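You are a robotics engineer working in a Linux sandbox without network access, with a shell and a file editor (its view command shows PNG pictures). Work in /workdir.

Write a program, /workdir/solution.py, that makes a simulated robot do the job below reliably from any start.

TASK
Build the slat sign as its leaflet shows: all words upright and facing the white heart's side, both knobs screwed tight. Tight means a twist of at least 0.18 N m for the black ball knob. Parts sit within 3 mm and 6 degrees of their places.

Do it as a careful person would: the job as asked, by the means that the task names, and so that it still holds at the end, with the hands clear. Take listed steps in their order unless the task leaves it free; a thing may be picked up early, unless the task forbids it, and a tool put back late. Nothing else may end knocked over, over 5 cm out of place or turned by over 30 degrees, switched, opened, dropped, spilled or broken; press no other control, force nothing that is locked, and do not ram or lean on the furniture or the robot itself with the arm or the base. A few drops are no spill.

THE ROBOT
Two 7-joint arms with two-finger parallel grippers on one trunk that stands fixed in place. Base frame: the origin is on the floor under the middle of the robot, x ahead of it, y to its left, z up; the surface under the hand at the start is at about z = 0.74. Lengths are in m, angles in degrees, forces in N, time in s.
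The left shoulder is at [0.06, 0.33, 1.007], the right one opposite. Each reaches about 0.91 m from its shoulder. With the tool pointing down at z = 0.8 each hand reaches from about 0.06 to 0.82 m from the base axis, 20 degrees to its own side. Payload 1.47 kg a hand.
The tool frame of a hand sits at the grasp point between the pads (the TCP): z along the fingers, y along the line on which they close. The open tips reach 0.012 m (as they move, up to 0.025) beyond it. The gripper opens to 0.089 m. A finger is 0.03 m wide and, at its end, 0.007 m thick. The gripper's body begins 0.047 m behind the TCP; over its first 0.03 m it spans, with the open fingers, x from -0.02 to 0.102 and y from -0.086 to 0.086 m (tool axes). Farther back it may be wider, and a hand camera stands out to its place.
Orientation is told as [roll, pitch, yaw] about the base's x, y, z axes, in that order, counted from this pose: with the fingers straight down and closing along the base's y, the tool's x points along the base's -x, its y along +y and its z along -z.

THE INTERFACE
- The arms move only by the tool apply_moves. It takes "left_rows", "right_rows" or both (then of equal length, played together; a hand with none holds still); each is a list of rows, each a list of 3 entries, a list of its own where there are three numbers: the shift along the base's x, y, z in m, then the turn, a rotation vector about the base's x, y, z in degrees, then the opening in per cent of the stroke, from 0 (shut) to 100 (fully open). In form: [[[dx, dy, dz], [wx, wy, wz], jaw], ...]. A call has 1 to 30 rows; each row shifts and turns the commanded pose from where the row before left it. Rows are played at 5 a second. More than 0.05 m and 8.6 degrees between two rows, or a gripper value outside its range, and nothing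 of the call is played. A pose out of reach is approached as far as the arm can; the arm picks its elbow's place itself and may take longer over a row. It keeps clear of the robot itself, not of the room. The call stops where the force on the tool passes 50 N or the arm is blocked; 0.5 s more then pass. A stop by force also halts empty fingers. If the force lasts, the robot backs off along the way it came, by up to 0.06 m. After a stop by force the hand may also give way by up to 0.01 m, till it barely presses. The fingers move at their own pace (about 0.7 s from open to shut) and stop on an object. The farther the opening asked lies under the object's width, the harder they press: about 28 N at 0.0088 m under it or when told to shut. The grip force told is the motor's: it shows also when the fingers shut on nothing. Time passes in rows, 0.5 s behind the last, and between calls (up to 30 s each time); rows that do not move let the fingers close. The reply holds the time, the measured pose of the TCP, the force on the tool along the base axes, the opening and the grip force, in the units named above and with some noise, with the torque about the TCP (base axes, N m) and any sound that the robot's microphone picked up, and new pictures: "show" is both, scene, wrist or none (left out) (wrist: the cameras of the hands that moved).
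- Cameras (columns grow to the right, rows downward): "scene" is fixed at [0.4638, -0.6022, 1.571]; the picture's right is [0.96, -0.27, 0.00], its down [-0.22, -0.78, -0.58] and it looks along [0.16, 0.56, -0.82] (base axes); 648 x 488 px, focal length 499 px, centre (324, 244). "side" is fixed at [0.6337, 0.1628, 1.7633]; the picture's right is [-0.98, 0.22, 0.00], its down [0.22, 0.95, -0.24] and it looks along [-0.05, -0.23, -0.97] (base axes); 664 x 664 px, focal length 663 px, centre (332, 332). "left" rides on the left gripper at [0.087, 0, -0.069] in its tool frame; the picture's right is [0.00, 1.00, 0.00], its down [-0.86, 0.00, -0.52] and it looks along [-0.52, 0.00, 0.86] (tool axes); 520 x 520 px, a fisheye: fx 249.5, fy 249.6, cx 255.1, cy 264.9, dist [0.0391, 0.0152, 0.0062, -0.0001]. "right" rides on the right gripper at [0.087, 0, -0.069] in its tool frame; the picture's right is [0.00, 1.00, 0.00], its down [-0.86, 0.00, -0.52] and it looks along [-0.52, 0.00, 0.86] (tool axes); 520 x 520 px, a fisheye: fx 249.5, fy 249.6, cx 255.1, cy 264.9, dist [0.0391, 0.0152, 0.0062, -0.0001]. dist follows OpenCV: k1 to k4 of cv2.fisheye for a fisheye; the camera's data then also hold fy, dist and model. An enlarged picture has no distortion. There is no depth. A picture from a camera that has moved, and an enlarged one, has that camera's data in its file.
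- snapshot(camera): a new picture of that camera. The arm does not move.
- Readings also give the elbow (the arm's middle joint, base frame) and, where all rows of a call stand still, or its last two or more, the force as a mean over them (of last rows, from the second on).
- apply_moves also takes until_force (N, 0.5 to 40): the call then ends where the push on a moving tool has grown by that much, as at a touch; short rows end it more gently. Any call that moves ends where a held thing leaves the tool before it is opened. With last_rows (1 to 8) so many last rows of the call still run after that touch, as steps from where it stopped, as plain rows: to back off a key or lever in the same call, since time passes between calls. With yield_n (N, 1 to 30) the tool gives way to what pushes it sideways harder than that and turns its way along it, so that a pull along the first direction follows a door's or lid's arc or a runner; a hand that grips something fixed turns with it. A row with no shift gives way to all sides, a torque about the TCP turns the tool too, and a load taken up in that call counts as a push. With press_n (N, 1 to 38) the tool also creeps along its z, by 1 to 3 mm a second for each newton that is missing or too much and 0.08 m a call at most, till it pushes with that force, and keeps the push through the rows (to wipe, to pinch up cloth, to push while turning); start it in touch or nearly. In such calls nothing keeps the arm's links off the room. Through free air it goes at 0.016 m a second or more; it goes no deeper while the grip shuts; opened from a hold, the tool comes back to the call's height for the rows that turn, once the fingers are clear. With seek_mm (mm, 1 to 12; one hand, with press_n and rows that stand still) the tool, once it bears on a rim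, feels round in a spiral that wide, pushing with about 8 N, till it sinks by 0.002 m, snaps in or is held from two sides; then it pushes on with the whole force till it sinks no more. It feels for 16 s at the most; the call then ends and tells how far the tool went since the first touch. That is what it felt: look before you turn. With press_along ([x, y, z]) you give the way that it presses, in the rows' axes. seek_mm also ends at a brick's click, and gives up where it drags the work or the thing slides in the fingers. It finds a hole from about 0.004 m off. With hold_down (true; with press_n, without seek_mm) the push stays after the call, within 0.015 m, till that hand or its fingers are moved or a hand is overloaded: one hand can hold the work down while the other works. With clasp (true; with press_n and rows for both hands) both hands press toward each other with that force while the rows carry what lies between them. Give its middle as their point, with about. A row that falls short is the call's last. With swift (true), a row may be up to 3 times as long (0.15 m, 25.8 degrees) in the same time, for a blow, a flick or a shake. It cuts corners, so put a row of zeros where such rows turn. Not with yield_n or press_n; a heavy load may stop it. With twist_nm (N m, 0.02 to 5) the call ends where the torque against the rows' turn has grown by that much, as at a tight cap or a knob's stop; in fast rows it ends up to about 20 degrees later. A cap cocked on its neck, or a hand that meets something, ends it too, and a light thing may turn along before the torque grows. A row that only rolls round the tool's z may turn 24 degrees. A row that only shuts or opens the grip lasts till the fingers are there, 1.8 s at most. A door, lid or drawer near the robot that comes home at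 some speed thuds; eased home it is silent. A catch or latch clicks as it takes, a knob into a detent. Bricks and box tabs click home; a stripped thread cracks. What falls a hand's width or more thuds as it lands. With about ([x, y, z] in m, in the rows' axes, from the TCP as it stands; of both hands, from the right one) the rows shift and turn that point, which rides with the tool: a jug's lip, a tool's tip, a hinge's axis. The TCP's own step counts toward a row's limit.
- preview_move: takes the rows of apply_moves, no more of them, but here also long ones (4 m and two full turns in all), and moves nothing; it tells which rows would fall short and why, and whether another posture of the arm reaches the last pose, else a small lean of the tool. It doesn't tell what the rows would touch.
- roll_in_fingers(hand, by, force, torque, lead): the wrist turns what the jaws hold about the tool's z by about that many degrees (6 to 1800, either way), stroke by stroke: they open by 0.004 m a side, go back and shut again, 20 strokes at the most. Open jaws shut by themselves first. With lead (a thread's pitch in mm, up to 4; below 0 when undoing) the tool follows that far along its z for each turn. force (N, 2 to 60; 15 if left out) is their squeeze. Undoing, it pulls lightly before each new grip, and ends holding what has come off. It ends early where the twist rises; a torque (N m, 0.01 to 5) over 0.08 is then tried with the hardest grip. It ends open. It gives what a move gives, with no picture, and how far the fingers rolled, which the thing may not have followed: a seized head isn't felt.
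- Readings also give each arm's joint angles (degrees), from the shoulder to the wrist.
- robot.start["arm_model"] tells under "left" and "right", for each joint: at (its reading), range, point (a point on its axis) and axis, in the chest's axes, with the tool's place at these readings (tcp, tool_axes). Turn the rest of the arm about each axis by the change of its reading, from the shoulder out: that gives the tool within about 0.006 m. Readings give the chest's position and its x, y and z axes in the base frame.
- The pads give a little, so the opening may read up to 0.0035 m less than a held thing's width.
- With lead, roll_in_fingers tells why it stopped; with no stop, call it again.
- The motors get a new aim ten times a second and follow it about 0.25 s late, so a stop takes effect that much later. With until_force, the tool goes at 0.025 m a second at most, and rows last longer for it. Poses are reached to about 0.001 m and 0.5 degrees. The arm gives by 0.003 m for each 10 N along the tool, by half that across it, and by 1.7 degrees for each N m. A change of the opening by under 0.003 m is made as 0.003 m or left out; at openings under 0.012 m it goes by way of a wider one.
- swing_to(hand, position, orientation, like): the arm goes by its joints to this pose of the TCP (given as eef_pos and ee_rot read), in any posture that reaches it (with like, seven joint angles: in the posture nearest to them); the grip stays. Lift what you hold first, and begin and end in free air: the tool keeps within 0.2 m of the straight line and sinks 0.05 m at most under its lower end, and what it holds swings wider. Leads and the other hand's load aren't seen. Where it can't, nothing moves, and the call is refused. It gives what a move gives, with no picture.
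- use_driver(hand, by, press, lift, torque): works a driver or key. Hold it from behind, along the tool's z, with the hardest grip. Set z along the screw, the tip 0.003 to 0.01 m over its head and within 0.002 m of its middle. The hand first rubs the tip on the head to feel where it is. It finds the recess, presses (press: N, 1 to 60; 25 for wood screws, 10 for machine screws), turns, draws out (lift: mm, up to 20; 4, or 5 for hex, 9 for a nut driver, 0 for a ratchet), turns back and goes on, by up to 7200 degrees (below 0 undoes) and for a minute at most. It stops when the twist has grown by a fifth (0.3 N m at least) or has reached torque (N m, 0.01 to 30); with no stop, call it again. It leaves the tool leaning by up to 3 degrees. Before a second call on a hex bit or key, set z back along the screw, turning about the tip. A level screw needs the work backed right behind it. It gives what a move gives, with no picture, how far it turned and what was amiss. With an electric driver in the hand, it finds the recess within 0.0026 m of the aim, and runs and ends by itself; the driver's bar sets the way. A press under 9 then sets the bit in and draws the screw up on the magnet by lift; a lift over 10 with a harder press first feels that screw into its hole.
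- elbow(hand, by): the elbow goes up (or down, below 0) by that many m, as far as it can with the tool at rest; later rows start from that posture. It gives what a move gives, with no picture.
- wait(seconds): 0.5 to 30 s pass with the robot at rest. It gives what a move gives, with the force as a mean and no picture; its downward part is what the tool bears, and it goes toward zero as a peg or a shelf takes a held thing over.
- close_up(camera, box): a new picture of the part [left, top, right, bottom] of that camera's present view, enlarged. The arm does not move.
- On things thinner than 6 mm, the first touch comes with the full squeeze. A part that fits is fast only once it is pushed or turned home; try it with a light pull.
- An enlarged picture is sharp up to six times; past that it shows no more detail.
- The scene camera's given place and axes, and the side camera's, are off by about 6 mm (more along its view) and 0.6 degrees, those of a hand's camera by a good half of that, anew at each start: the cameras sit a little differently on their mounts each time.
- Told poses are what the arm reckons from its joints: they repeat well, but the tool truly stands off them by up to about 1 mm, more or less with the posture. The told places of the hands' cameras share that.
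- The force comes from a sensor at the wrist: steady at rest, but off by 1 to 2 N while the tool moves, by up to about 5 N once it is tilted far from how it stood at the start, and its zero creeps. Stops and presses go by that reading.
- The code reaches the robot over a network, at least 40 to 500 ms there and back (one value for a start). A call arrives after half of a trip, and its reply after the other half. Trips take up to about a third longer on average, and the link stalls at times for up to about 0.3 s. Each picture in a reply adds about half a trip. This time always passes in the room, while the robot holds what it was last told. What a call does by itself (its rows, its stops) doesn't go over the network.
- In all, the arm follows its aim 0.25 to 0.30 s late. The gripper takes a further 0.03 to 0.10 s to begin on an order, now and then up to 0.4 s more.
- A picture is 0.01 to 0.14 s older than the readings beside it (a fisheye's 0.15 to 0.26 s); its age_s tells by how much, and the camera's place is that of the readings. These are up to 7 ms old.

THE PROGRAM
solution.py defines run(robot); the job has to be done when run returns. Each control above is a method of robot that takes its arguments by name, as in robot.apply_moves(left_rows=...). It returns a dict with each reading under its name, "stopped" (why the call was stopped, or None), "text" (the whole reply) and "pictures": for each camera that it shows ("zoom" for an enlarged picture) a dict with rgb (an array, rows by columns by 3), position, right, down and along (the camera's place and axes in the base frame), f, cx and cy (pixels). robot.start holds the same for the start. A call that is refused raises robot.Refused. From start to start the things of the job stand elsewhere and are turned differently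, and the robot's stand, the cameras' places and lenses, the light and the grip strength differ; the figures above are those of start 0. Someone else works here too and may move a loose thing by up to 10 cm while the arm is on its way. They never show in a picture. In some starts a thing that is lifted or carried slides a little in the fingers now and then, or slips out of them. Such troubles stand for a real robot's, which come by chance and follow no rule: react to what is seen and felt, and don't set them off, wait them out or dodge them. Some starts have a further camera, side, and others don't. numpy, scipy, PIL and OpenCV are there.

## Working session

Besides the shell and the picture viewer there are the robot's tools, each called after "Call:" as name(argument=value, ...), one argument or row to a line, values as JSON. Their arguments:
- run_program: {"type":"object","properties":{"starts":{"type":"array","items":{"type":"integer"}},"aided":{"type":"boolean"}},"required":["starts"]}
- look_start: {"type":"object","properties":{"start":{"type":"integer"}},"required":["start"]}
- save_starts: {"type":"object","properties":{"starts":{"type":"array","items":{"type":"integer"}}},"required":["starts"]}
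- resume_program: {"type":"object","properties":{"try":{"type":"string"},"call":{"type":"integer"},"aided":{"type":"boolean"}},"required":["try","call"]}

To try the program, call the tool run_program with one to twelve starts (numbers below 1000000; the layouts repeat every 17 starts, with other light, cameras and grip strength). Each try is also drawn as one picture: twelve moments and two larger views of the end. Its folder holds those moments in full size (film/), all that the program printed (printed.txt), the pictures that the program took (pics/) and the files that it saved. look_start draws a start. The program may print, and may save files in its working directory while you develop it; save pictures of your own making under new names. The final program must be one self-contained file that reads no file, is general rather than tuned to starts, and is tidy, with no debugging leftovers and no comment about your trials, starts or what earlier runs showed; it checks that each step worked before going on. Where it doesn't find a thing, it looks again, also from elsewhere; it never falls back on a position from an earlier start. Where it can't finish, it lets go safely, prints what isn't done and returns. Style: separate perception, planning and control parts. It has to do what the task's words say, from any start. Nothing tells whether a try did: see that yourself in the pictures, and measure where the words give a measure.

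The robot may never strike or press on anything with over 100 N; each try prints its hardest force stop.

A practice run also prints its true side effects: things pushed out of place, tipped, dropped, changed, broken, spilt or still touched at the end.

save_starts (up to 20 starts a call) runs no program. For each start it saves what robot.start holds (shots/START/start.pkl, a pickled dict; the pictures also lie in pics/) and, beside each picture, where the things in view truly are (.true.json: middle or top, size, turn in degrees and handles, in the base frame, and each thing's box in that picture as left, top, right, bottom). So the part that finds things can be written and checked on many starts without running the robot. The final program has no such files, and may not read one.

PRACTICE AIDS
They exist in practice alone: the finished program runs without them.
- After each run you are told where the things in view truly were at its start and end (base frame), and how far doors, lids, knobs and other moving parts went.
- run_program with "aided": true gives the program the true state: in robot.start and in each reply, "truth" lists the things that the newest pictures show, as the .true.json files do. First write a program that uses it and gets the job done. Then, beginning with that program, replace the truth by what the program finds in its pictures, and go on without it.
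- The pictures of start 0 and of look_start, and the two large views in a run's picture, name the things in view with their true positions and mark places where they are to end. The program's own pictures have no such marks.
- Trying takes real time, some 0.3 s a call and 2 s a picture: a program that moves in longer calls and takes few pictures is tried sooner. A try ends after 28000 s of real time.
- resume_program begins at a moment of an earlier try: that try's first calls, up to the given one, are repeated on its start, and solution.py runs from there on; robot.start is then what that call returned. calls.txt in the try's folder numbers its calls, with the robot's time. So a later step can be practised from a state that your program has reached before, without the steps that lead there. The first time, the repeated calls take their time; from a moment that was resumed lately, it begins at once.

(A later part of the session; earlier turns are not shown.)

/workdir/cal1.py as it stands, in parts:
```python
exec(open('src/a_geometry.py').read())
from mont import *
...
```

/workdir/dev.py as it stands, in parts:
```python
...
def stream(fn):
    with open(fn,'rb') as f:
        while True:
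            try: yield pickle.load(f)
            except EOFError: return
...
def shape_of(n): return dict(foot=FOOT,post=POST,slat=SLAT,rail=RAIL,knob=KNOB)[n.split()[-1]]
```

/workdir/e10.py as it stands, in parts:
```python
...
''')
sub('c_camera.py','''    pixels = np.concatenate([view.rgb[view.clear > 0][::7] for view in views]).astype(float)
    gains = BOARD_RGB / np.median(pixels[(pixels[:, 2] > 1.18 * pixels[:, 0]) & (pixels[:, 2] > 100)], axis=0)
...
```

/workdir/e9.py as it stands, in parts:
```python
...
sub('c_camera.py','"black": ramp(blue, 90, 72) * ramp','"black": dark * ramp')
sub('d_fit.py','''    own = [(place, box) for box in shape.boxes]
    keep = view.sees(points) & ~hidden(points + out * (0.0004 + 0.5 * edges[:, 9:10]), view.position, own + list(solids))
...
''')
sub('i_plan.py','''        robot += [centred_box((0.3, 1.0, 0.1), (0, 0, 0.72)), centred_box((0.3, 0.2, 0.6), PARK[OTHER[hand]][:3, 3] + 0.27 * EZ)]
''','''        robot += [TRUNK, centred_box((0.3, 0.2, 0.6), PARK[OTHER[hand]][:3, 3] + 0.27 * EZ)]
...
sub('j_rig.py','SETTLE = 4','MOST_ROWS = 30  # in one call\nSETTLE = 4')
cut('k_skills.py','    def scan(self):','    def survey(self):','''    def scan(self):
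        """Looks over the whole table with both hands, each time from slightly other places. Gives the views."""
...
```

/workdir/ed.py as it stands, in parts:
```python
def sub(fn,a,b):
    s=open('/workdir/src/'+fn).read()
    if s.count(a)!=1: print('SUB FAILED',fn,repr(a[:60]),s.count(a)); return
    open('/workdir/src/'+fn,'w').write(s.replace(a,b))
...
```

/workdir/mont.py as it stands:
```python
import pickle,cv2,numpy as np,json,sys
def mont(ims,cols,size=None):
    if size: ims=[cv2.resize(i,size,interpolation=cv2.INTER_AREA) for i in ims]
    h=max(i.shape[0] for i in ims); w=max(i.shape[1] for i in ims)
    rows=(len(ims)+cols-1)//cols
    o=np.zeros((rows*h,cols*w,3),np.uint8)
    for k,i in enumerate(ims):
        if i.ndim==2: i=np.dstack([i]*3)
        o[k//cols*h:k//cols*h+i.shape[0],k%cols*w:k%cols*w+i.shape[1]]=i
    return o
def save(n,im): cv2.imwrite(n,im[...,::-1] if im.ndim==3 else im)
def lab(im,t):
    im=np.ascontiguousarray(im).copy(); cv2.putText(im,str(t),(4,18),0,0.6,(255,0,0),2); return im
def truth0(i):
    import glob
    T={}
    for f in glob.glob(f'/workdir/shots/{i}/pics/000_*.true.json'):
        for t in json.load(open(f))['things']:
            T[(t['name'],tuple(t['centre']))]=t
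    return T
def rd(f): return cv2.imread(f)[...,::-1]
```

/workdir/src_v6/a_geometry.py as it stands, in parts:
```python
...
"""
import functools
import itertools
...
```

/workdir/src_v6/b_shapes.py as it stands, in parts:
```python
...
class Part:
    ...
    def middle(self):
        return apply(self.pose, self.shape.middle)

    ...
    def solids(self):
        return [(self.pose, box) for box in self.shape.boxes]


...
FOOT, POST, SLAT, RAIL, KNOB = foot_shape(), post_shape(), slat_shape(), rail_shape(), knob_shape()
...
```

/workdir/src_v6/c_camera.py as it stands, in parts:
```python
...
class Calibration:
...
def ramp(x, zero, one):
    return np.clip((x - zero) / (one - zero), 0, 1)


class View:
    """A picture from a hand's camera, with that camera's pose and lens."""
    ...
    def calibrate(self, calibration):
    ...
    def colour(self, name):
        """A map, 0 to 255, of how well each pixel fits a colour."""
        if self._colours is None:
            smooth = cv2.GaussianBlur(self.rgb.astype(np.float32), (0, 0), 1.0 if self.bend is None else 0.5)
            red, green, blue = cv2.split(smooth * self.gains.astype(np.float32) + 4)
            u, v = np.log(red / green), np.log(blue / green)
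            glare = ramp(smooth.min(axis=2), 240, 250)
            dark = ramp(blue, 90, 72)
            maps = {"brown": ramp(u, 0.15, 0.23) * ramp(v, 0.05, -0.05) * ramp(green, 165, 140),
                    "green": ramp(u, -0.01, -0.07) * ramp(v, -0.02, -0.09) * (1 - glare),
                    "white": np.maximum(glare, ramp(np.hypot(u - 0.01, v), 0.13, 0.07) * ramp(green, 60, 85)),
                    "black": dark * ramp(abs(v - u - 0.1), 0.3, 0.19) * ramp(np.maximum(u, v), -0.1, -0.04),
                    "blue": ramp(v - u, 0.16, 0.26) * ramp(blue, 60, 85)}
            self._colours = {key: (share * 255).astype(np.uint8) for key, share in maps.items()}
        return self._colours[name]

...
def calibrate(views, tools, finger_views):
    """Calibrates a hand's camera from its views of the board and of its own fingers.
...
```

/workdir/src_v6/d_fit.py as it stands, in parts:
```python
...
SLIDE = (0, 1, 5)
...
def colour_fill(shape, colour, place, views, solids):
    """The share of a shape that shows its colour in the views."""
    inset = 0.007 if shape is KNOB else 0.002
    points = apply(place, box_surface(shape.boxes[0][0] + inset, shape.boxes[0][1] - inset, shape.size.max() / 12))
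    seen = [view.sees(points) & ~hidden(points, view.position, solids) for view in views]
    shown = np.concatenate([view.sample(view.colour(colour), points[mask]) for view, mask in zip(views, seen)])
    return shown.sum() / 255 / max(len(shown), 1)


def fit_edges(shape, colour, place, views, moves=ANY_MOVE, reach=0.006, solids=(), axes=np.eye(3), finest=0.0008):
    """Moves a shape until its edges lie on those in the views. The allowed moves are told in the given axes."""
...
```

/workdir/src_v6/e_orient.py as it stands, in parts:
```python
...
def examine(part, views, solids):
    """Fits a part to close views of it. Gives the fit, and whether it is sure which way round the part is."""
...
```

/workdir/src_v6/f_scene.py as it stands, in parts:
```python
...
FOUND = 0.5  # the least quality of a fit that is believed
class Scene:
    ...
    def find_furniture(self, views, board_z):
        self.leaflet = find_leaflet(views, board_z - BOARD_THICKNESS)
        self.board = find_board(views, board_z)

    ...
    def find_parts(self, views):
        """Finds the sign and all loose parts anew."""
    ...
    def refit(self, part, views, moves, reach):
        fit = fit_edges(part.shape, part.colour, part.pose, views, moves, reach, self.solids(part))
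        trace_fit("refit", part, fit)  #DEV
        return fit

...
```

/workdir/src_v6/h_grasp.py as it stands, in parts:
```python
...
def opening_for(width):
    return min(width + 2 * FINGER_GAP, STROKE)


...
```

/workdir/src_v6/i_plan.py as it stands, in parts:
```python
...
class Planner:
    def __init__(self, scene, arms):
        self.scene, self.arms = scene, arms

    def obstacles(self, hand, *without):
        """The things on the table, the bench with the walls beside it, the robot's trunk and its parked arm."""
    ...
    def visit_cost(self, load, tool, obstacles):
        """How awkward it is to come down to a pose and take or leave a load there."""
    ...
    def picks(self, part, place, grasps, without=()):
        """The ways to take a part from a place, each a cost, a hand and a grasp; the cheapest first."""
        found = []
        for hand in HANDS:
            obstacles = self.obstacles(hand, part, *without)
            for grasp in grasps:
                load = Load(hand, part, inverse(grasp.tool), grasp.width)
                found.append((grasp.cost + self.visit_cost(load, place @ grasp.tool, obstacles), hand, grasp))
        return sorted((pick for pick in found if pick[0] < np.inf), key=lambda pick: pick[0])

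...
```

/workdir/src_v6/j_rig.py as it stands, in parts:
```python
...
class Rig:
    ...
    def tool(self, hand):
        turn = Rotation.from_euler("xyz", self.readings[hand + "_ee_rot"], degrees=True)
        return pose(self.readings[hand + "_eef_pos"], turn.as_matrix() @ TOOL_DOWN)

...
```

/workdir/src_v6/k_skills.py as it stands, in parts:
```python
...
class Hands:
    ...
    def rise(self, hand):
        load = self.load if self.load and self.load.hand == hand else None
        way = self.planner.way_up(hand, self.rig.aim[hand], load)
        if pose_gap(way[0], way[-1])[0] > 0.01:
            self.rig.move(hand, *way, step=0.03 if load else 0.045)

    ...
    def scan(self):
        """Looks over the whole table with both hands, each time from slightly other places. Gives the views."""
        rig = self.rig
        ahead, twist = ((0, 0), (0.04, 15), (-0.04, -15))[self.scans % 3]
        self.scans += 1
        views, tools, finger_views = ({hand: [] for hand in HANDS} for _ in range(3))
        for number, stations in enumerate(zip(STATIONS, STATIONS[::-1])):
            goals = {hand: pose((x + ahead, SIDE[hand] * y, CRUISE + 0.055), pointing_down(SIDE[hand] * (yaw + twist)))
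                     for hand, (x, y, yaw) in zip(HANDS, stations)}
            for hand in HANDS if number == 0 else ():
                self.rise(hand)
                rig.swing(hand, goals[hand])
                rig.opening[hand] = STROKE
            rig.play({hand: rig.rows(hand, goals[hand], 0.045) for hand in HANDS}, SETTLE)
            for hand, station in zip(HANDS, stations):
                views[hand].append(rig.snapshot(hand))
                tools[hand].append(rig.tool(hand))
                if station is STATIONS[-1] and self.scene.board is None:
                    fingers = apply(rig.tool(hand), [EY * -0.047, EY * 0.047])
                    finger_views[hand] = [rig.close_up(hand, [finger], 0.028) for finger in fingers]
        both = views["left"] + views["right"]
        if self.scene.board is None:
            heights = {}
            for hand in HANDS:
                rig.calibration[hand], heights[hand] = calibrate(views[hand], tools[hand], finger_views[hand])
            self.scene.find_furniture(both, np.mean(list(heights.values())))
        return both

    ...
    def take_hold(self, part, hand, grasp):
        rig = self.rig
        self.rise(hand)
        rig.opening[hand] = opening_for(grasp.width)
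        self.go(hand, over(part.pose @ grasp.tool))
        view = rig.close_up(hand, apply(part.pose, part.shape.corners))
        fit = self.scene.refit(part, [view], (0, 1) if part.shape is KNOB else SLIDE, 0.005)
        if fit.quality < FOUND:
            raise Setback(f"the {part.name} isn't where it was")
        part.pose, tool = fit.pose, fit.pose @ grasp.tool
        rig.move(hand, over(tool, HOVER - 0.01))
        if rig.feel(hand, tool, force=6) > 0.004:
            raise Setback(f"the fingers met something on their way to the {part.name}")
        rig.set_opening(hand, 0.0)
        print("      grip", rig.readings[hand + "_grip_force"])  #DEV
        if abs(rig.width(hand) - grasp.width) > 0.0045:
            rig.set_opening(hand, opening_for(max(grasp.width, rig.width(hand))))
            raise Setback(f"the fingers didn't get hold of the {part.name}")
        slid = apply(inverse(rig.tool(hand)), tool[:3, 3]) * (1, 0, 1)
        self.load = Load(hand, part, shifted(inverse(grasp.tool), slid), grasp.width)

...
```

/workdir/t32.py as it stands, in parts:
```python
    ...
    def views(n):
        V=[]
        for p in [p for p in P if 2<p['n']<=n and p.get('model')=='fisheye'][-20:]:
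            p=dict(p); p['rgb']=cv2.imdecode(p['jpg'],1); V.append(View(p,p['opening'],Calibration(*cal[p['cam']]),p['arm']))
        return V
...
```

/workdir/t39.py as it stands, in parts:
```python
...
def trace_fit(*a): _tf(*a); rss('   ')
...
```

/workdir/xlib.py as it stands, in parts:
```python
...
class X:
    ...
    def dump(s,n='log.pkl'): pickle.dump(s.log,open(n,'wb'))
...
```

Call:
run_program(
  starts=[140,141,142,143,144,145,146,147,148,149,150,151],
)

```text
start 140: the program ran to its end; ended at 1341 s after 479 calls; force stops 0; side effects: none; picture: runs/037_start140/film.png
truly, at the start (base frame, m): sign foot middle [0.505, -0.093, 0.771], turned 9.0 degrees; grooved post middle [0.638, -0.331, 0.826], turned -116.0 degrees; grooved post middle [0.525, -0.548, 0.753], turned 177.0 degrees; brown slat middle [0.471, 0.142, 0.765], turned -91.0 degrees; green slat middle [0.655, -0.028, 0.765], turned 87.0 degrees; white slat middle [0.392, 0.207, 0.765], turned -116.0 degrees; black slat middle [0.533, 0.094, 0.765], turned -99.0 degrees; top rail middle [0.395, -0.292, 0.756], turned -89.0 degrees; black ball knob middle [0.535, -0.407, 0.764], turned -97.0 degrees; black ball knob middle [0.331, -0.067, 0.76], turned -152.0 degrees; blue project board middle [0.513, -0.104, 0.749], turned -91.0 degrees; slat sign leaflet middle [0.857, -0.167, 0.873], turned -106.0 degrees
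truly, at the end (base frame, m): sign foot middle [0.505, -0.096, 0.771], turned 8.0 degrees; grooved post middle [0.41, -0.109, 0.848], turned 5.0 degrees; grooved post middle [0.599, -0.083, 0.848], turned -175.0 degrees; brown slat middle [0.505, -0.096, 0.787], turned 8.0 degrees; green slat middle [0.505, -0.096, 0.819], turned 8.0 degrees; white slat middle [0.505, -0.096, 0.851], turned 8.0 degrees; black slat middle [0.505, -0.096, 0.883], turned 8.0 degrees; top rail middle [0.506, -0.096, 0.907], turned -172.0 degrees; black ball knob middle [0.41, -0.109, 0.929], turned 154.0 degrees; black ball knob middle [0.599, -0.083, 0.929], turned 9.0 degrees
The sign is built and both knobs are tight.

start 141: the program ran to its end; ended at 1472 s after 516 calls; force stops 0; side effects: none; picture: runs/037_start141/film.png
truly, at the start (base frame, m): sign foot middle [0.502, -0.068, 0.771], turned 110.0 degrees; grooved post middle [0.554, -0.343, 0.826], turned -167.0 degrees; grooved post middle [0.436, -0.339, 0.826], turned -23.0 degrees; brown slat middle [0.539, 0.171, 0.765], turned 83.0 degrees; green slat middle [0.261, 0.231, 0.765], turned 68.0 degrees; white slat middle [0.372, 0.258, 0.765], turned 87.0 degrees; black slat middle [0.429, 0.166, 0.765], turned -91.0 degrees; top rail middle [0.293, -0.267, 0.756], turned -89.0 degrees; black ball knob middle [0.219, -0.306, 0.754], turned 90.0 degrees; black ball knob middle [0.56, -0.256, 0.764], turned 124.0 degrees; blue project board middle [0.41, -0.079, 0.749], turned -91.0 degrees; slat sign leaflet middle [0.719, -0.057, 0.873], turned -87.0 degrees
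truly, at the end (base frame, m): sign foot middle [0.502, -0.069, 0.771], turned 110.0 degrees; grooved post middle [0.469, 0.02, 0.848], turned -73.0 degrees; grooved post middle [0.535, -0.158, 0.848], turned 107.0 degrees; brown slat middle [0.502, -0.069, 0.787], turned 111.0 degrees; green slat middle [0.502, -0.069, 0.819], turned 111.0 degrees; white slat middle [0.502, -0.069, 0.851], turned 111.0 degrees; black slat middle [0.502, -0.069, 0.883], turned 111.0 degrees; top rail middle [0.502, -0.068, 0.907], turned -70.0 degrees; black ball knob middle [0.535, -0.158, 0.929], turned -95.0 degrees; black ball knob middle [0.469, 0.02, 0.929], turned 120.0 degrees; tea towel middle [0.558, 0.493, 0.757], its own corners [[0.684, 0.495, 0.742], [0.589, 0.503, 0.741], [0.435, 0.425, 0.741], [0.507, 0.534, 0.755]], 19% lying open
The sign is built and both knobs are tight.

start 142: the program ran to its end; ended at 1265 s after 500 calls; force stops 0; side effects: none; picture: runs/037_start142/film.png
truly, at the start (base frame, m): sign foot middle [0.483, -0.01, 0.771], turned -89.0 degrees; grooved post middle [0.584, -0.376, 0.817], turned 114.0 degrees; grooved post middle [0.695, -0.266, 0.798], turned -88.0 degrees; brown slat middle [0.601, 0.111, 0.765], turned -73.0 degrees; green slat middle [0.562, 0.266, 0.765], turned -168.0 degrees; white slat middle [0.343, 0.267, 0.765], turned -24.0 degrees; black slat middle [0.417, 0.154, 0.765], turned -174.0 degrees; top rail middle [0.349, -0.201, 0.756], turned -87.0 degrees; black ball knob middle [0.411, 0.074, 0.764], turned 172.0 degrees; black ball knob middle [0.575, -0.221, 0.764], turned -80.0 degrees; blue project board middle [0.463, -0.01, 0.749], turned -89.0 degrees; slat sign leaflet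 middle [0.788, -0.1, 0.873], turned -87.0 degrees
truly, at the end (base frame, m): sign foot middle [0.482, -0.011, 0.771], turned -89.0 degrees; grooved post middle [0.484, -0.106, 0.848], turned 88.0 degrees; grooved post middle [0.481, 0.084, 0.848], turned -92.0 degrees; brown slat middle [0.483, -0.011, 0.787], turned -89.0 degrees; green slat middle [0.483, -0.011, 0.819], turned -89.0 degrees; white slat middle [0.482, -0.011, 0.851], turned -89.0 degrees; black slat middle [0.482, -0.011, 0.883], turned -89.0 degrees; top rail middle [0.482, -0.012, 0.907], turned -89.0 degrees; black ball knob middle [0.481, 0.084, 0.929], turned 120.0 degrees; black ball knob middle [0.484, -0.106, 0.929], turned 75.0 degrees; tea towel middle [0.608, 0.543, 0.757], its own corners [[0.734, 0.545, 0.742], [0.638, 0.553, 0.741], [0.485, 0.475, 0.741], [0.557, 0.585, 0.755]], 19% lying open
The sign is built and both knobs are tight.

start 143: the program ran to its end; ended at 1567 s after 486 calls; force stops 0; side effects: none; picture: runs/037_start143/film.png
truly, at the start (base frame, m): sign foot middle [0.537, 0.036, 0.771], turned -90.0 degrees; grooved post middle [0.405, -0.397, 0.756], turned -104.0 degrees; grooved post middle [0.613, -0.3, 0.826], turned -14.0 degrees; brown slat middle [0.527, 0.315, 0.765], turned -142.0 degrees; green slat middle [0.677, 0.331, 0.765], turned 100.0 degrees; white slat middle [0.358, 0.343, 0.765], turned 81.0 degrees; black slat middle [0.647, 0.119, 0.765], turned 83.0 degrees; top rail middle [0.403, -0.155, 0.756], turned -88.0 degrees; black ball knob middle [0.37, 0.134, 0.764], turned -34.0 degrees; black ball knob middle [0.522, -0.321, 0.755], turned -130.0 degrees; blue project board middle [0.517, 0.035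, 0.749], turned -90.0 degrees
truly, at the end (base frame, m): sign foot middle [0.538, 0.035, 0.771], turned -90.0 degrees; grooved post middle [0.538, -0.06, 0.848], turned 87.0 degrees; grooved post middle [0.538, 0.13, 0.848], turned -93.0 degrees; brown slat middle [0.538, 0.035, 0.787], turned -90.0 degrees; green slat middle [0.538, 0.035, 0.819], turned -89.0 degrees; white slat middle [0.538, 0.035, 0.851], turned -90.0 degrees; black slat middle [0.537, 0.035, 0.883], turned -90.0 degrees; top rail middle [0.537, 0.034, 0.907], turned -90.0 degrees; black ball knob middle [0.538, 0.13, 0.929], turned -146.0 degrees; black ball knob middle [0.538, -0.06, 0.929], turned -149.0 degrees
The sign is built and both knobs are tight.

start 144: the program ran to its end; ended at 1584 s after 568 calls; force stops 0; side effects: none; picture: runs/037_start144/film.png
truly, at the start (base frame, m): sign foot middle [0.383, -0.108, 0.771], turned 95.0 degrees; grooved post middle [0.559, -0.295, 0.826], turned -43.0 degrees; grooved post middle [0.463, -0.315, 0.826], turned -19.0 degrees; brown slat middle [0.294, 0.194, 0.765], turned -137.0 degrees; green slat middle [0.553, 0.017, 0.765], turned 68.0 degrees; white slat middle [0.258, 0.028, 0.765], turned -73.0 degrees; black slat middle [0.43, 0.175, 0.765], turned -90.0 degrees; top rail middle [0.3, -0.26, 0.756], turned -88.0 degrees; black ball knob middle [0.526, -0.44, 0.754], turned -139.0 degrees; black ball knob middle [0.465, -0.436, 0.755], turned 10.0 degrees; blue project board middle [0.415, -0.07, 0.749], turned -90.0 degrees
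truly, at the end (base frame, m): sign foot middle [0.377, -0.108, 0.771], turned 93.0 degrees; grooved post middle [0.372, -0.014, 0.848], turned -90.0 degrees; grooved post middle [0.382, -0.203, 0.848], turned 90.0 degrees; brown slat middle [0.376, -0.109, 0.787], turned 93.0 degrees; green slat middle [0.377, -0.108, 0.819], turned 94.0 degrees; white slat middle [0.377, -0.109, 0.851], turned 93.0 degrees; black slat middle [0.377, -0.109, 0.883], turned 93.0 degrees; top rail middle [0.378, -0.108, 0.907], turned -87.0 degrees; black ball knob middle [0.382, -0.203, 0.929], turned 79.0 degrees; black ball knob middle [0.372, -0.014, 0.929], turned -4.0 degrees; tea towel middle [0.558, 0.493, 0.757], its own corners [[0.684, 0.495, 0.742], [0.588, 0.503, 0.741], [0.435, 0.425, 0.741], [0.507, 0.535, 0.755]], 19% lying open
Setback: the fingers met something on their way to the rail.
The sign is built and both knobs are tight.

start 145: the program ran to its end; ended at 1374 s after 513 calls; force stops 0; side effects: none; picture: runs/037_start145/film.png
truly, at the start (base frame, m): sign foot middle [0.544, 0.001, 0.771], turned 108.0 degrees; grooved post middle [0.624, -0.286, 0.826], turned -141.0 degrees; grooved post middle [0.564, -0.348, 0.826], turned 13.0 degrees; brown slat middle [0.424, 0.228, 0.765], turned -89.0 degrees; green slat middle [0.556, 0.327, 0.765], turned 119.0 degrees; white slat middle [0.341, 0.267, 0.765], turned -46.0 degrees; black slat middle [0.329, 0.084, 0.765], turned -42.0 degrees; top rail middle [0.359, -0.208, 0.756], turned -87.0 degrees; black ball knob middle [0.562, -0.274, 0.764], turned 28.0 degrees; black ball knob middle [0.579, -0.188, 0.764], turned -70.0 degrees; blue project board middle [0.472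, -0.017, 0.749], turned -89.0 degrees; slat sign leaflet middle [0.798, 0.052, 0.873], turned -96.0 degrees
truly, at the end (base frame, m): sign foot middle [0.543, 0.001, 0.771], turned 108.0 degrees; grooved post middle [0.513, 0.091, 0.848], turned -75.0 degrees; grooved post middle [0.573, -0.089, 0.848], turned 106.0 degrees; brown slat middle [0.543, 0.0, 0.787], turned 109.0 degrees; green slat middle [0.543, 0.001, 0.819], turned 109.0 degrees; white slat middle [0.543, 0.001, 0.851], turned 109.0 degrees; black slat middle [0.543, 0.001, 0.883], turned 109.0 degrees; top rail middle [0.543, 0.001, 0.907], turned -72.0 degrees; black ball knob middle [0.573, -0.089, 0.929], turned -66.0 degrees; black ball knob middle [0.513, 0.091, 0.929], turned 104.0 degrees; tea towel middle [0.608, 0.543, 0.757], its own corners [[0.734, 0.545, 0.742], [0.638, 0.553, 0.741], [0.485, 0.475, 0.741], [0.557, 0.585, 0.755]], 19% lying open
Setback: the left hand didn't get there: stopped in row 7 (left hand): the held thing left the tool; the commanded pose is now the measured one.
The sign is built and both knobs are tight.

start 146: the program ran to its end; ended at 1511 s after 541 calls; force stops 0; side effects: none; picture: runs/037_start146/film.png
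truly, at the start (base frame, m): sign foot middle [0.56, -0.004, 0.771], turned 77.0 degrees; grooved post middle [0.556, -0.237, 0.826], turned 101.0 degrees; grooved post middle [0.409, -0.481, 0.756], turned -108.0 degrees; brown slat middle [0.397, 0.256, 0.765], turned 113.0 degrees; green slat middle [0.572, 0.256, 0.765], turned 107.0 degrees; white slat middle [0.325, 0.055, 0.765], turned -140.0 degrees; black slat middle [0.48, 0.225, 0.765], turned -90.0 degrees; top rail middle [0.35, -0.21, 0.756], turned -88.0 degrees; black ball knob middle [0.492, -0.348, 0.764], turned -87.0 degrees; black ball knob middle [0.573, -0.3, 0.764], turned -125.0 degrees; blue project board middle [0.465, -0.02, 0.749], turned -90.0 degrees; slat sign leaflet middle [0.772, -0.093, 0.873], turned -96.0 degrees
truly, at the end (base frame, m): sign foot middle [0.559, -0.003, 0.771], turned 77.0 degrees; grooved post middle [0.537, -0.096, 0.848], turned 74.0 degrees; grooved post middle [0.581, 0.089, 0.848], turned -107.0 degrees; brown slat middle [0.559, -0.004, 0.787], turned 77.0 degrees; green slat middle [0.559, -0.003, 0.819], turned 77.0 degrees; white slat middle [0.559, -0.004, 0.851], turned 77.0 degrees; black slat middle [0.559, -0.004, 0.883], turned 77.0 degrees; top rail middle [0.559, -0.004, 0.907], turned -103.0 degrees; black ball knob middle [0.581, 0.089, 0.929], turned -126.0 degrees; black ball knob middle [0.537, -0.096, 0.929], turned -159.0 degrees; tea towel middle [0.608, 0.543, 0.757], its own corners [[0.734, 0.545, 0.742], [0.638, 0.553, 0.741], [0.485, 0.475, 0.741], [0.557, 0.585, 0.755]], 19% lying open
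Setback: the right hand didn't get there: stopped in row 4 (right hand): the held thing left the tool; the commanded pose is now the measured one.
The sign is built and both knobs are tight.

start 147: the program ran to its end; ended at 1151 s after 504 calls; force stops 0; side effects: none; picture: runs/037_start147/film.png
truly, at the start (base frame, m): sign foot middle [0.37, 0.092, 0.771], turned -156.0 degrees; grooved post middle [0.517, -0.211, 0.826], turned -16.0 degrees; grooved post middle [0.449, -0.304, 0.826], turned -136.0 degrees; brown slat middle [0.255, 0.311, 0.765], turned -116.0 degrees; green slat middle [0.578, 0.162, 0.765], turned -92.0 degrees; white slat middle [0.341, 0.343, 0.765], turned 97.0 degrees; black slat middle [0.482, 0.36, 0.765], turned 67.0 degrees; top rail middle [0.29, -0.156, 0.756], turned -90.0 degrees; black ball knob middle [0.359, -0.182, 0.764], turned -81.0 degrees; black ball knob middle [0.438, -0.244, 0.764], turned 69.0 degrees; blue project board middle [0.41, 0.031, 0.749], turned -92.0 degrees
truly, at the end (base frame, m): sign foot middle [0.37, 0.092, 0.771], turned -156.0 degrees; grooved post middle [0.517, -0.211, 0.826], turned -16.0 degrees; grooved post middle [0.449, -0.304, 0.826], turned -136.0 degrees; brown slat middle [0.255, 0.311, 0.765], turned -116.0 degrees; green slat middle [0.578, 0.162, 0.765], turned -92.0 degrees; white slat middle [0.341, 0.343, 0.765], turned 97.0 degrees; black slat middle [0.482, 0.36, 0.765], turned 67.0 degrees; top rail middle [0.29, -0.156, 0.756], turned -90.0 degrees; black ball knob middle [0.359, -0.182, 0.764], turned -81.0 degrees; black ball knob middle [0.438, -0.244, 0.764], turned 69.0 degrees; tea towel middle [0.558, 0.593, 0.757],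 its own corners [[0.684, 0.595, 0.742], [0.588, 0.603, 0.741], [0.435, 0.525, 0.741], [0.507, 0.635, 0.755]], 19% lying open
Setback: the first post isn't where it was.
Setback: the first post isn't where it was.
Setback: the first post isn't where it was.
Setback: the first post isn't where it was.
Setback: the first post isn't where it was.
Setback: the first post isn't where it was.
Setback: the first post isn't where it was.
Setback: the first post isn't where it was.
Setback: the first post isn't where it was.
Setback: the first post isn't where it was.
The sign isn't finished. Not in place: first post, second post, brown slat, green slat, white slat, black slat, rail, first knob, second knob.

start 148: the program ran to its end; ended at 1326 s after 473 calls; force stops 0; side effects: none; picture: runs/037_start148/film.png
truly, at the start (base frame, m): sign foot middle [0.42, 0.034, 0.771], turned -3.0 degrees; grooved post middle [0.537, -0.329, 0.826], turned -157.0 degrees; grooved post middle [0.531, -0.232, 0.826], turned -99.0 degrees; brown slat middle [0.348, 0.183, 0.765], turned 94.0 degrees; green slat middle [0.48, 0.14, 0.765], turned 165.0 degrees; white slat middle [0.397, 0.278, 0.765], turned 92.0 degrees; black slat middle [0.549, 0.277, 0.765], turned -107.0 degrees; top rail middle [0.288, -0.178, 0.756], turned -90.0 degrees; black ball knob middle [0.372, -0.275, 0.764], turned -156.0 degrees; black ball knob middle [0.551, -0.164, 0.764], turned 159.0 degrees; blue project board middle [0.41, 0.008, 0.749], turned -92.0 degrees; slat sign leaflet middle [0.731, 0.115, 0.873], turned -83.0 degrees
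truly, at the end (base frame, m): sign foot middle [0.421, 0.035, 0.771], turned -3.0 degrees; grooved post middle [0.515, 0.029, 0.848], turned 174.0 degrees; grooved post middle [0.326, 0.041, 0.848], turned -6.0 degrees; brown slat middle [0.421, 0.035, 0.787], turned -3.0 degrees; green slat middle [0.421, 0.035, 0.819], turned -3.0 degrees; white slat middle [0.421, 0.035, 0.851], turned -3.0 degrees; black slat middle [0.421, 0.035, 0.883], turned -3.0 degrees; top rail middle [0.421, 0.035, 0.907], turned -3.0 degrees; black ball knob middle [0.515, 0.029, 0.929], turned 91.0 degrees; black ball knob middle [0.326, 0.04, 0.929], turned 51.0 degrees; tea towel middle [0.558, 0.593, 0.757], its own corners [[0.684, 0.595, 0.742], [0.588, 0.603, 0.741], [0.435, 0.525, 0.741], [0.507, 0.635, 0.755]], 19% lying open
The sign is built and both knobs are tight.

start 149: the program ran to its end; ended at 1631 s after 654 calls; force stops 0; side effects: none; picture: runs/037_start149/film.png
truly, at the start (base frame, m): sign foot middle [0.628, -0.072, 0.771], turned -16.0 degrees; grooved post middle [0.598, 0.062, 0.826], turned -54.0 degrees; grooved post middle [0.543, -0.344, 0.826], turned 159.0 degrees; brown slat middle [0.55, 0.123, 0.765], turned 95.0 degrees; green slat middle [0.716, 0.139, 0.765], turned 106.0 degrees; white slat middle [0.488, 0.301, 0.765], turned -85.0 degrees; black slat middle [0.369, 0.269, 0.748], turned -70.0 degrees; top rail middle [0.45, -0.21, 0.756], turned -88.0 degrees; black ball knob middle [0.63, -0.207, 0.764], turned 73.0 degrees; black ball knob middle [0.628, -0.28, 0.764], turned 177.0 degrees; blue project board middle [0.565, -0.02, 0.749], turned -90.0 degrees
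truly, at the end (base frame, m): sign foot middle [0.568, -0.051, 0.771], turned -17.0 degrees; grooved post middle [0.477, -0.024, 0.848], turned -20.0 degrees; grooved post middle [0.659, -0.079, 0.848], turned 160.0 degrees; brown slat middle [0.568, -0.052, 0.787], turned -16.0 degrees; green slat middle [0.568, -0.051, 0.819], turned -16.0 degrees; white slat middle [0.568, -0.051, 0.851], turned -16.0 degrees; black slat middle [0.567, -0.051, 0.883], turned -16.0 degrees; top rail middle [0.567, -0.051, 0.907], turned 164.0 degrees; black ball knob middle [0.659, -0.079, 0.929], turned 151.0 degrees; black ball knob middle [0.477, -0.024, 0.929], turned 134.0 degrees
Setback: the left hand didn't get there: stopped in row 18 (left hand): the held thing left the tool; the commanded pose is now the measured one.
Setback: the fingers didn't get hold of the second knob.
The sign is built and both knobs are tight.

start 150: the program ran to its end; ended at 1320 s after 513 calls; force stops 0; side effects: none; picture: runs/037_start150/film.png
truly, at the start (base frame, m): sign foot middle [0.371, 0.094, 0.771], turned -8.0 degrees; grooved post middle [0.36, -0.142, 0.826], turned 35.0 degrees; grooved post middle [0.447, -0.276, 0.826], turned -103.0 degrees; brown slat middle [0.34, 0.355, 0.765], turned -75.0 degrees; green slat middle [0.438, 0.209, 0.765], turned -170.0 degrees; white slat middle [0.263, 0.258, 0.765], turned -110.0 degrees; black slat middle [0.563, 0.18, 0.765], turned 95.0 degrees; top rail middle [0.291, -0.137, 0.756], turned -88.0 degrees; black ball knob middle [0.565, -0.136, 0.764], turned -166.0 degrees; black ball knob middle [0.516, -0.191, 0.764], turned 40.0 degrees; blue project board middle [0.407, 0.052, 0.749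], turned -90.0 degrees; slat sign leaflet middle [0.733, 0.172, 0.873], turned -81.0 degrees
truly, at the end (base frame, m): sign foot middle [0.371, 0.094, 0.771], turned -8.0 degrees; grooved post middle [0.277, 0.108, 0.848], turned -12.0 degrees; grooved post middle [0.465, 0.08, 0.848], turned 169.0 degrees; brown slat middle [0.371, 0.094, 0.787], turned -8.0 degrees; green slat middle [0.37, 0.094, 0.819], turned -8.0 degrees; white slat middle [0.371, 0.094, 0.851], turned -8.0 degrees; black slat middle [0.371, 0.094, 0.883], turned -8.0 degrees; top rail middle [0.371, 0.093, 0.907], turned -8.0 degrees; black ball knob middle [0.277, 0.108, 0.929], turned 162.0 degrees; black ball knob middle [0.465, 0.08, 0.929], turned 100.0 degrees; tea towel middle [0.558, 0.643, 0.757], its own corners [[0.684, 0.645, 0.742], [0.588, 0.653, 0.741], [0.434, 0.575, 0.741], [0.507, 0.685, 0.755]], 19% lying open
Setback: the fingers didn't get hold of the rail.
The sign is built and both knobs are tight.

start 151: the program ran to its end; ended at 1505 s after 504 calls; force stops 0; side effects: none; picture: runs/037_start151/film.png
truly, at the start (base frame, m): sign foot middle [0.608, -0.1, 0.771], turned 92.0 degrees; grooved post middle [0.596, -0.429, 0.826], turned 124.0 degrees; grooved post middle [0.601, -0.318, 0.826], turned -169.0 degrees; brown slat middle [0.623, 0.17, 0.765], turned 42.0 degrees; green slat middle [0.54, 0.125, 0.765], turned -90.0 degrees; white slat middle [0.343, -0.023, 0.765], turned 122.0 degrees; black slat middle [0.459, 0.195, 0.765], turned -85.0 degrees; top rail middle [0.35, -0.31, 0.756], turned -88.0 degrees; black ball knob middle [0.284, -0.259, 0.76], turned 116.0 degrees; black ball knob middle [0.473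, -0.456, 0.764], turned 114.0 degrees; blue project board middle [0.465, -0.12, 0.749], turned -90.0 degrees; tea towel middle [0.608, 0.443, 0.757], its own corners [[0.734, 0.445, 0.742], [0.638, 0.453, 0.741], [0.485, 0.375, 0.741], [0.557, 0.485, 0.755]], 19% lying open
truly, at the end (base frame, m): sign foot middle [0.552, -0.108, 0.771], turned 92.0 degrees; grooved post middle [0.549, -0.013, 0.848], turned -91.0 degrees; grooved post middle [0.555, -0.203, 0.848], turned 89.0 degrees; brown slat middle [0.552, -0.108, 0.787], turned 92.0 degrees; green slat middle [0.552, -0.108, 0.819], turned 92.0 degrees; white slat middle [0.552, -0.108, 0.851], turned 92.0 degrees; black slat middle [0.552, -0.108, 0.883], turned 92.0 degrees; top rail middle [0.552, -0.108, 0.907], turned 92.0 degrees; black ball knob middle [0.555, -0.203, 0.929], turned -141.0 degrees; black ball knob middle [0.549, -0.013, 0.929], turned -175.0 degrees; tea towel middle [0.608, 0.443, 0.757], its own corners [[0.734, 0.445, 0.742], [0.638, 0.453, 0.741], [0.485, 0.375, 0.741], [0.557, 0.485, 0.755]], 19% lying open
The sign is built and both knobs are tight.
```

```bash
cd /workdir; ls runs/037_start147/pics | grep -v json | sed -n '24,36p'; python3 - <<'E'
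import glob,cv2,numpy as np
F=sorted(glob.glob('runs/037_start147/pics/*zoom*.png'))[4:12]
print(F)
ims=[cv2.resize(cv2.imread(f),(390,390)) for f in F]
cv2.imwrite('v/a.png',np.vstack([np.hstack(ims[:4]),np.hstack(ims[4:])]))
E
cat $(ls runs/037_start147/pics/*zoom*.json | sed -n 7p)
```

```text
035_right.png
038_left.png
039_right.png
041_left.png
042_zoom.png
043_zoom.png
044_right.png
050_zoom.png
054_zoom.png
060_zoom.png
063_zoom.png
067_zoom.png
071_zoom.png
['runs/037_start147/pics/050_zoom.png', 'runs/037_start147/pics/054_zoom.png', 'runs/037_start147/pics/060_zoom.png', 'runs/037_start147/pics/063_zoom.png', 'runs/037_start147/pics/067_zoom.png', 'runs/037_start147/pics/071_zoom.png', 'runs/037_start147/pics/075_zoom.png', 'runs/037_start147/pics/119_zoom.png']
{"position": [0.6195, -0.0768, 1.1447], "right": [0.381, -0.9246, 0.0011], "down": [-0.7924, -0.3259, 0.5157], "along": [-0.4764, -0.1973, -0.8568], "f": 1456.2, "cx": -104.8, "cy": 403.8, "age_s": 0.235}
```

View /workdir/v/a.png

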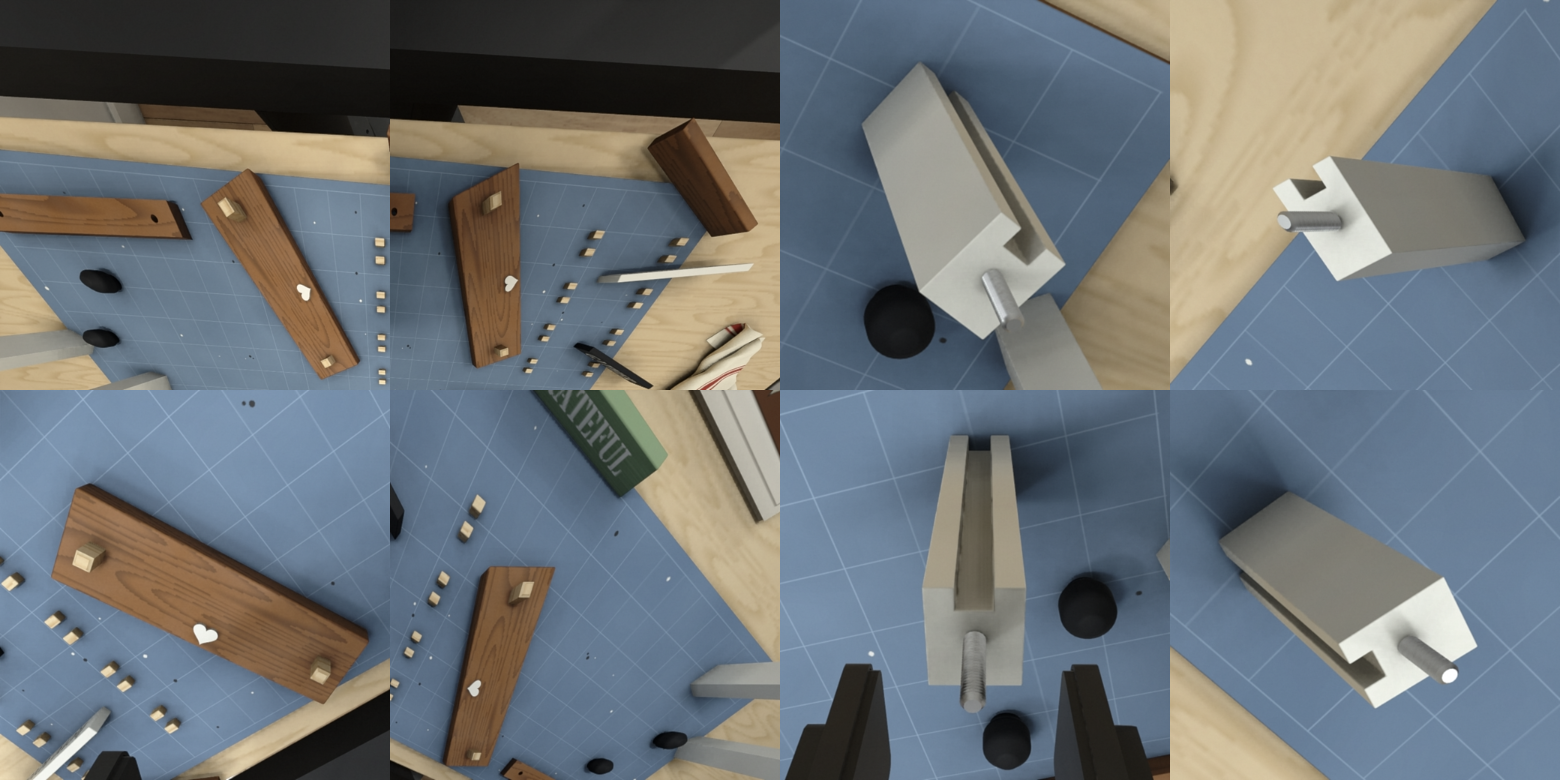

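```bash
cd /workdir && cat > t40.py <<'E'
import re,glob,collections,numpy as np
R=collections.defaultdict(list)
for d in glob.glob('runs/02[13]_*')+glob.glob('runs/03[16]_*')+glob.glob('runs/01[5-9]_*'):
    try: L=open(d+'/out.txt').read().split('\n')
    except: continue
    for l in L:
        m=re.search(r'(\w+) #(\d+) (.*?) \[.* o(\S+) d(\S+) f(\S+)',l)
        if m and float(m[4])>0.5: R[(m[3] if 'slat' in m[3] else m[3].split()[-1],m[1])].append((float(m[6]),float(m[4]),d[5:8]+':'+d[14:],int(m[2])))
for k in sorted(R):
    r=sorted(R[k])
    if r[0][0]<0.75: print(k,len(r),r[:3])
E
python3 t40.py; cat > picviews.py <<'E'
from dev import *
import json
def picview(d,n,cal=None,opening=0.089):
    f=glob.glob(f'runs/{d}/pics/{n:03d}_*.png')[0]; p=json.load(open(f[:-3]+'json')); p['rgb']=cv2.imread(f)[...,::-1]
    return View(p,opening,cal or Calibration())
def piccal(d):
    F=[(int(f.split('/')[-1][:3]),f.split('_')[-1][:-4]) for f in sorted(glob.glob(f'runs/{d}/pics/0*.png'))]
    Z=[n for n,k in F if k=='zoom'][:4]; out={}; V={}
    for h,z in (('left',Z[2:]),('right',Z[:2])):
        V[h]=[picview(d,n) for n,k in F if k==h and 2<n<46][-10:]
        out[h]=calibrate(V[h],[v.tool.copy() for v in V[h]],[picview(d,n) for n in z])[0]
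    return out,V
E
python3 - <<'E'
from picviews import *
d='037_start147'; cal,V=piccal(d); pickle.dump({h:tuple(vars(c).values()) for h,c in cal.items()},open('cal147.pkl','wb'))
S=Scene(); both=V['left']+V['right']; S.find_furniture(both,.748); S.find_parts(both)
p=min(S.posts,key=lambda p:np.linalg.norm(p.middle[:2]-(.517,-.211)))
fit,_=examine(p,[picview(d,n,cal['right']) for n in (60,63)],S.solids(p)); trace_fit('exam',p,fit); p.pose=fit.pose
v=picview(d,75,cal['right'],0.038); S.refit(p,[v],SLIDE,0.005); pickle.dump(p.pose,open('p147.pkl','wb'))
s=v.rgb.shape[0]/390
for x,y in ((165,130),(195,130),(228,130),(170,250)):
    c=v.rgb[int(y*s)-3:int(y*s)+3,int(x*s)-3:int(x*s)+3].mean((0,1))*v.gains+4; print(c.round(),np.log(c[[0,2]]/c[1]).round(2))
E
```

```text
('black slat', 'exam') 71 [(0.72, 0.98, '031:1052', 276), (0.76, 0.95, '021:115', 298), (0.76, 0.97, '031:1005', 254)]
('black slat', 'found') 86 [(0.71, 0.85, '031:1052', 38), (0.72, 0.87, '031:1069', 38), (0.75, 0.96, '031:1005', 38)]
('black slat', 'held') 125 [(0.61, 0.9, '017:64', 331), (0.85, 0.89, '021:115', 286), (0.87, 0.78, '017:64', 377)]
('black slat', 'seat') 56 [(0.71, 0.73, '031:1005', 288), (0.77, 0.96, '031:1069', 314), (0.78, 0.82, '031:1052', 311)]
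('foot', 'refit') 1116 [(0.5, 0.52, '023:134', 486), (0.8, 0.93, '036:1102', 347), (0.81, 0.95, '036:1102', 331)]
('green slat', 'held') 123 [(0.44, 0.56, '017:53', 195), (0.48, 0.6, '017:53', 192), (0.81, 0.91, '023:122', 203)]
('knob', 'held') 252 [(0.64, 0.83, '031:124', 515), (0.8, 0.91, '031:1005', 431), (0.82, 0.83, '031:124', 512)]
('knob', 'refit') 149 [(0.7, 0.94, '017:57', 426), (0.92, 0.94, '021:108', 418), (0.94, 0.9, '021:110', 401)]
('post', 'exam') 134 [(0.66, 0.98, '031:1015', 91), (0.69, 0.79, '023:126', 53), (0.69, 0.98, '017:51', 51)]
('post', 'found') 128 [(0.68, 0.62, '017:64', 38), (0.74, 0.84, '031:1015', 38), (0.75, 0.61, '021:115', 38)]
('post', 'held') 246 [(0.24, 0.84, '017:51', 157), (0.58, 0.81, '036:1102', 115), (0.6, 0.93, '036:1102', 112)]
('post', 'refit') 2100 [(0.46, 0.96, '017:59', 99), (0.47, 0.97, '023:126', 178), (0.56, 0.96, '023:130', 61)]
('white slat', 'held') 114 [(0.65, 0.62, '036:1010', 373), (0.8, 0.83, '021:115', 254), (0.81, 0.85, '021:115', 257)]
calibration [ -3.1  -2.6  -0.6  -0.6   0.7 748.7] 3577 0.38
calibration [  2.4   1.9  -2.9  -0.4   0.2 749.4] 3376 0.42
  found #0 foot [369.5  92.  769.1] y24.0 T0.0  o0.97 d0.66 f0.91 
  found #0 first post [ 515.6 -211.   825.1] y-15.8 T0.1 ch 0.1mm 0.1deg o0.94 d0.75 f0.96 
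  found #0 second post [ 447.1 -302.9  825.5] y44.4 T0.2 ch 0.2mm 0.2deg o0.84 d0.67 f0.81 
  found #0 rail [ 288.1 -156.   755.6] y-89.6 T0.2 ch 0.0mm 0.2deg o0.94 d0.76 f0.94 
  found #0 brown slat [254.5 311.  764.6] y-116.3 T179.0 ch 0.0mm 1.0deg o0.96 d0.81 f0.99 
  found #0 green slat [577.9 162.2 764.2] y87.9 T0.7 ch 0.0mm 0.7deg o0.94 d0.75 f0.83 
  found #0 white slat [340.6 342.7 764.7] y96.5 T0.2 ch 0.0mm 0.2deg o0.89 d0.74 f0.96 
  found #0 black slat [482.3 359.6 763.6] y67.2 T1.0 ch 0.0mm 1.0deg o0.98 d0.71 f0.74 
  found #0 first knob [ 357.3 -181.8  762.4] y0.0 T0.0 ch 0.0mm 0.0deg o0.99 d0.66 f1.00 
  found #0 second knob [ 436.5 -244.   762.4] y0.0 T0.0 ch 0.0mm 0.0deg o0.99 d0.68 f0.98 
post variants [ 138.   63. -146.]
  exam #0 first post [ 515.8 -211.2  824.5] y-16.3 T0.0 ch 0.7mm 0.4deg o0.73 d0.58 f0.92 
  refit #0 first post [ 515.9 -210.6  824.5] y-16.4 T0.0 ch 0.6mm 0.1deg o0.96 d0.82 f0.38 
[165. 152. 137.] [ 0.08 -0.11]
[102.  94.  82.] [ 0.08 -0.14]
[164. 151. 136.] [ 0.08 -0.1 ]
[159. 157. 155.] [ 0.02 -0.01]
```

```bash
cd /workdir && python3 - <<'E'
from ed import *
sub('c_camera.py','''                    "black": dark''','''                    "pale": np.maximum(glare, ramp(np.hypot(u - 0.04, v + 0.04), 0.19, 0.13) * ramp(green, 50, 70)),
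                    "black": dark''')
sub('d_fit.py','''    inset = 0.007 if shape is KNOB else 0.002
''','''    if colour == "white" and views[0].bend is None:  # a close-up may show just a shaded side, tinted by the table
        colour = "pale"
    inset = 0.007 if shape is KNOB else 0.002
''')
sub('k_skills.py','''SLIDE, 0.005)
        if fit.quality < FOUND:''','''SLIDE, 0.005)
        if max(fit.quality, fit.detail) < FOUND:''')
sub('k_skills.py','''        rig = self.rig
        self.rise(hand)
        rig.opening[hand] = opening_for(grasp.width)''','''        rig = self.rig
        self.planner.tried[part, hand, grasp] += 1
        self.rise(hand)
        rig.opening[hand] = opening_for(grasp.width)''')
sub('i_plan.py','''        self.scene, self.arms = scene, arms
''','''        self.scene, self.arms = scene, arms
        self.tried = collections.Counter()  # by part, hand and grasp; after a setback, other ways are preferred
''')
sub('i_plan.py','''                found.append((grasp.cost + self.visit_cost(load, place @ grasp.tool, obstacles), hand, grasp))''','''                cost = grasp.cost + 0.25 * self.tried[part, hand, grasp]
                found.append((cost + self.visit_cost(load, place @ grasp.tool, obstacles), hand, grasp))''')
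sub('a_geometry.py','import functools','import collections\nimport functools')
E
cat > t41.py <<'E'
# old and new fill of the white parts, and outline/detail of fits where the part was absent, over traced runs
from dev import *
import dev
from multiprocessing import Pool
def one(d):
    F=list(stream(d+'/fits.pkl')); fn=sorted({f[0] for f in F}); W=[f for f in F if f[1] in('refit','seat','held','exam') and ('post' in f[2] or 'white' in f[2])]
    P={p['n']:p for p in stream(d+'/views.pkl') if p.get('model')!='fisheye'}; out=[]
    for f in W:
        prev=max([m for m in fn if m<f[0]]+[0]); ks=[k for k in P if prev<k<=f[0]][-2:]
        if f[1]=='held': ks=ks[-1:]
        if 'post' in f[2] and len(ks)>1 or not ks: continue
        V=[View(dict(P[k],rgb=cv2.imdecode(P[k]['jpg'],1)),P[k]['opening'],Calibration(*P[k]['cal']),P[k]['arm']) for k in ks]
        sol=[(g[4],POST.boxes[0]) for g in F if g[0]==f[0] and 'post' in g[2] and g[2]!=f[2]]
        out.append((f[2].split()[-1]+' '+f[1],round(colour_fill(shape_of(f[2]),'white',f[4],V,sol),2),d[5:],f[0]))
    return out
if __name__=='__main__':
    R=sum(Pool(2).map(one,glob.glob('runs/03[16]_*')+['runs/017_start59','runs/017_start51','runs/023_start126','runs/023_start130']),[])
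    for k in sorted({r[0] for r in R}): print(k,[r[1:] for r in sorted(R) if r[0]==k][:4])
E
python3 t41.py; python3 - <<'E'
from picviews import *
cal={h:Calibration(*c) for h,c in pickle.load(open('cal147.pkl','rb')).items()}
f=fit_edges(POST,'white',pickle.load(open('p147.pkl','rb')),[picview('037_start147',75,cal['right'],0.038)],SLIDE,0.005); print(f.outline,f.detail,f.fill)
E
grep -h -B1 "isn't where it was" runs/0[123]*/out.txt | grep -E "refit|exam" | sed 's/.*#[0-9]* //; s/\[.*\]//' | awk '{print $(NF-2),$(NF-1),$NF,$1,$2}' | sort -k2 | tail -8
```

```text
post held [(0.34, '017_start51', 157), (0.69, '036_start1102', 115), (0.73, '036_start1118', 132), (0.74, '036_start1010', 113)]
post refit [(0.87, '017_start51', 179), (0.9, '017_start51', 149), (0.92, '031_start1015', 61), (0.93, '036_start1106', 99)]
slat exam [(0.94, '017_start59', 213), (0.94, '031_start1029', 216), (0.94, '031_start1084', 235), (0.94, '031_start124', 210)]
slat held [(0.77, '036_start1010', 373), (0.84, '031_start1014', 232), (0.84, '031_start1014', 235), (0.85, '023_start130', 233)]
slat refit [(0.82, '036_start1010', 365), (1.0, '017_start59', 222), (1.0, '023_start126', 363), (1.0, '023_start130', 224)]
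slat seat [(0.96, '031_start1084', 268), (0.96, '036_start1084', 269), (0.98, '031_start1069', 273), (0.98, '036_start1118', 337)]
0.967032967032967 0.7889209285477808 0.9730511716881876
o0.24 d0.27 f0.00 rail y90.7
o0.52 d0.40 f0.50 foot y90.1
-86.0 tilt 0 first knob
73.0 tilt 0 first knob
-85.0 tilt 0 rail yaw
174.0 tilt 0 second knob
-16.0 tilt 0 second post
-89.0 tilt 0 second post
```

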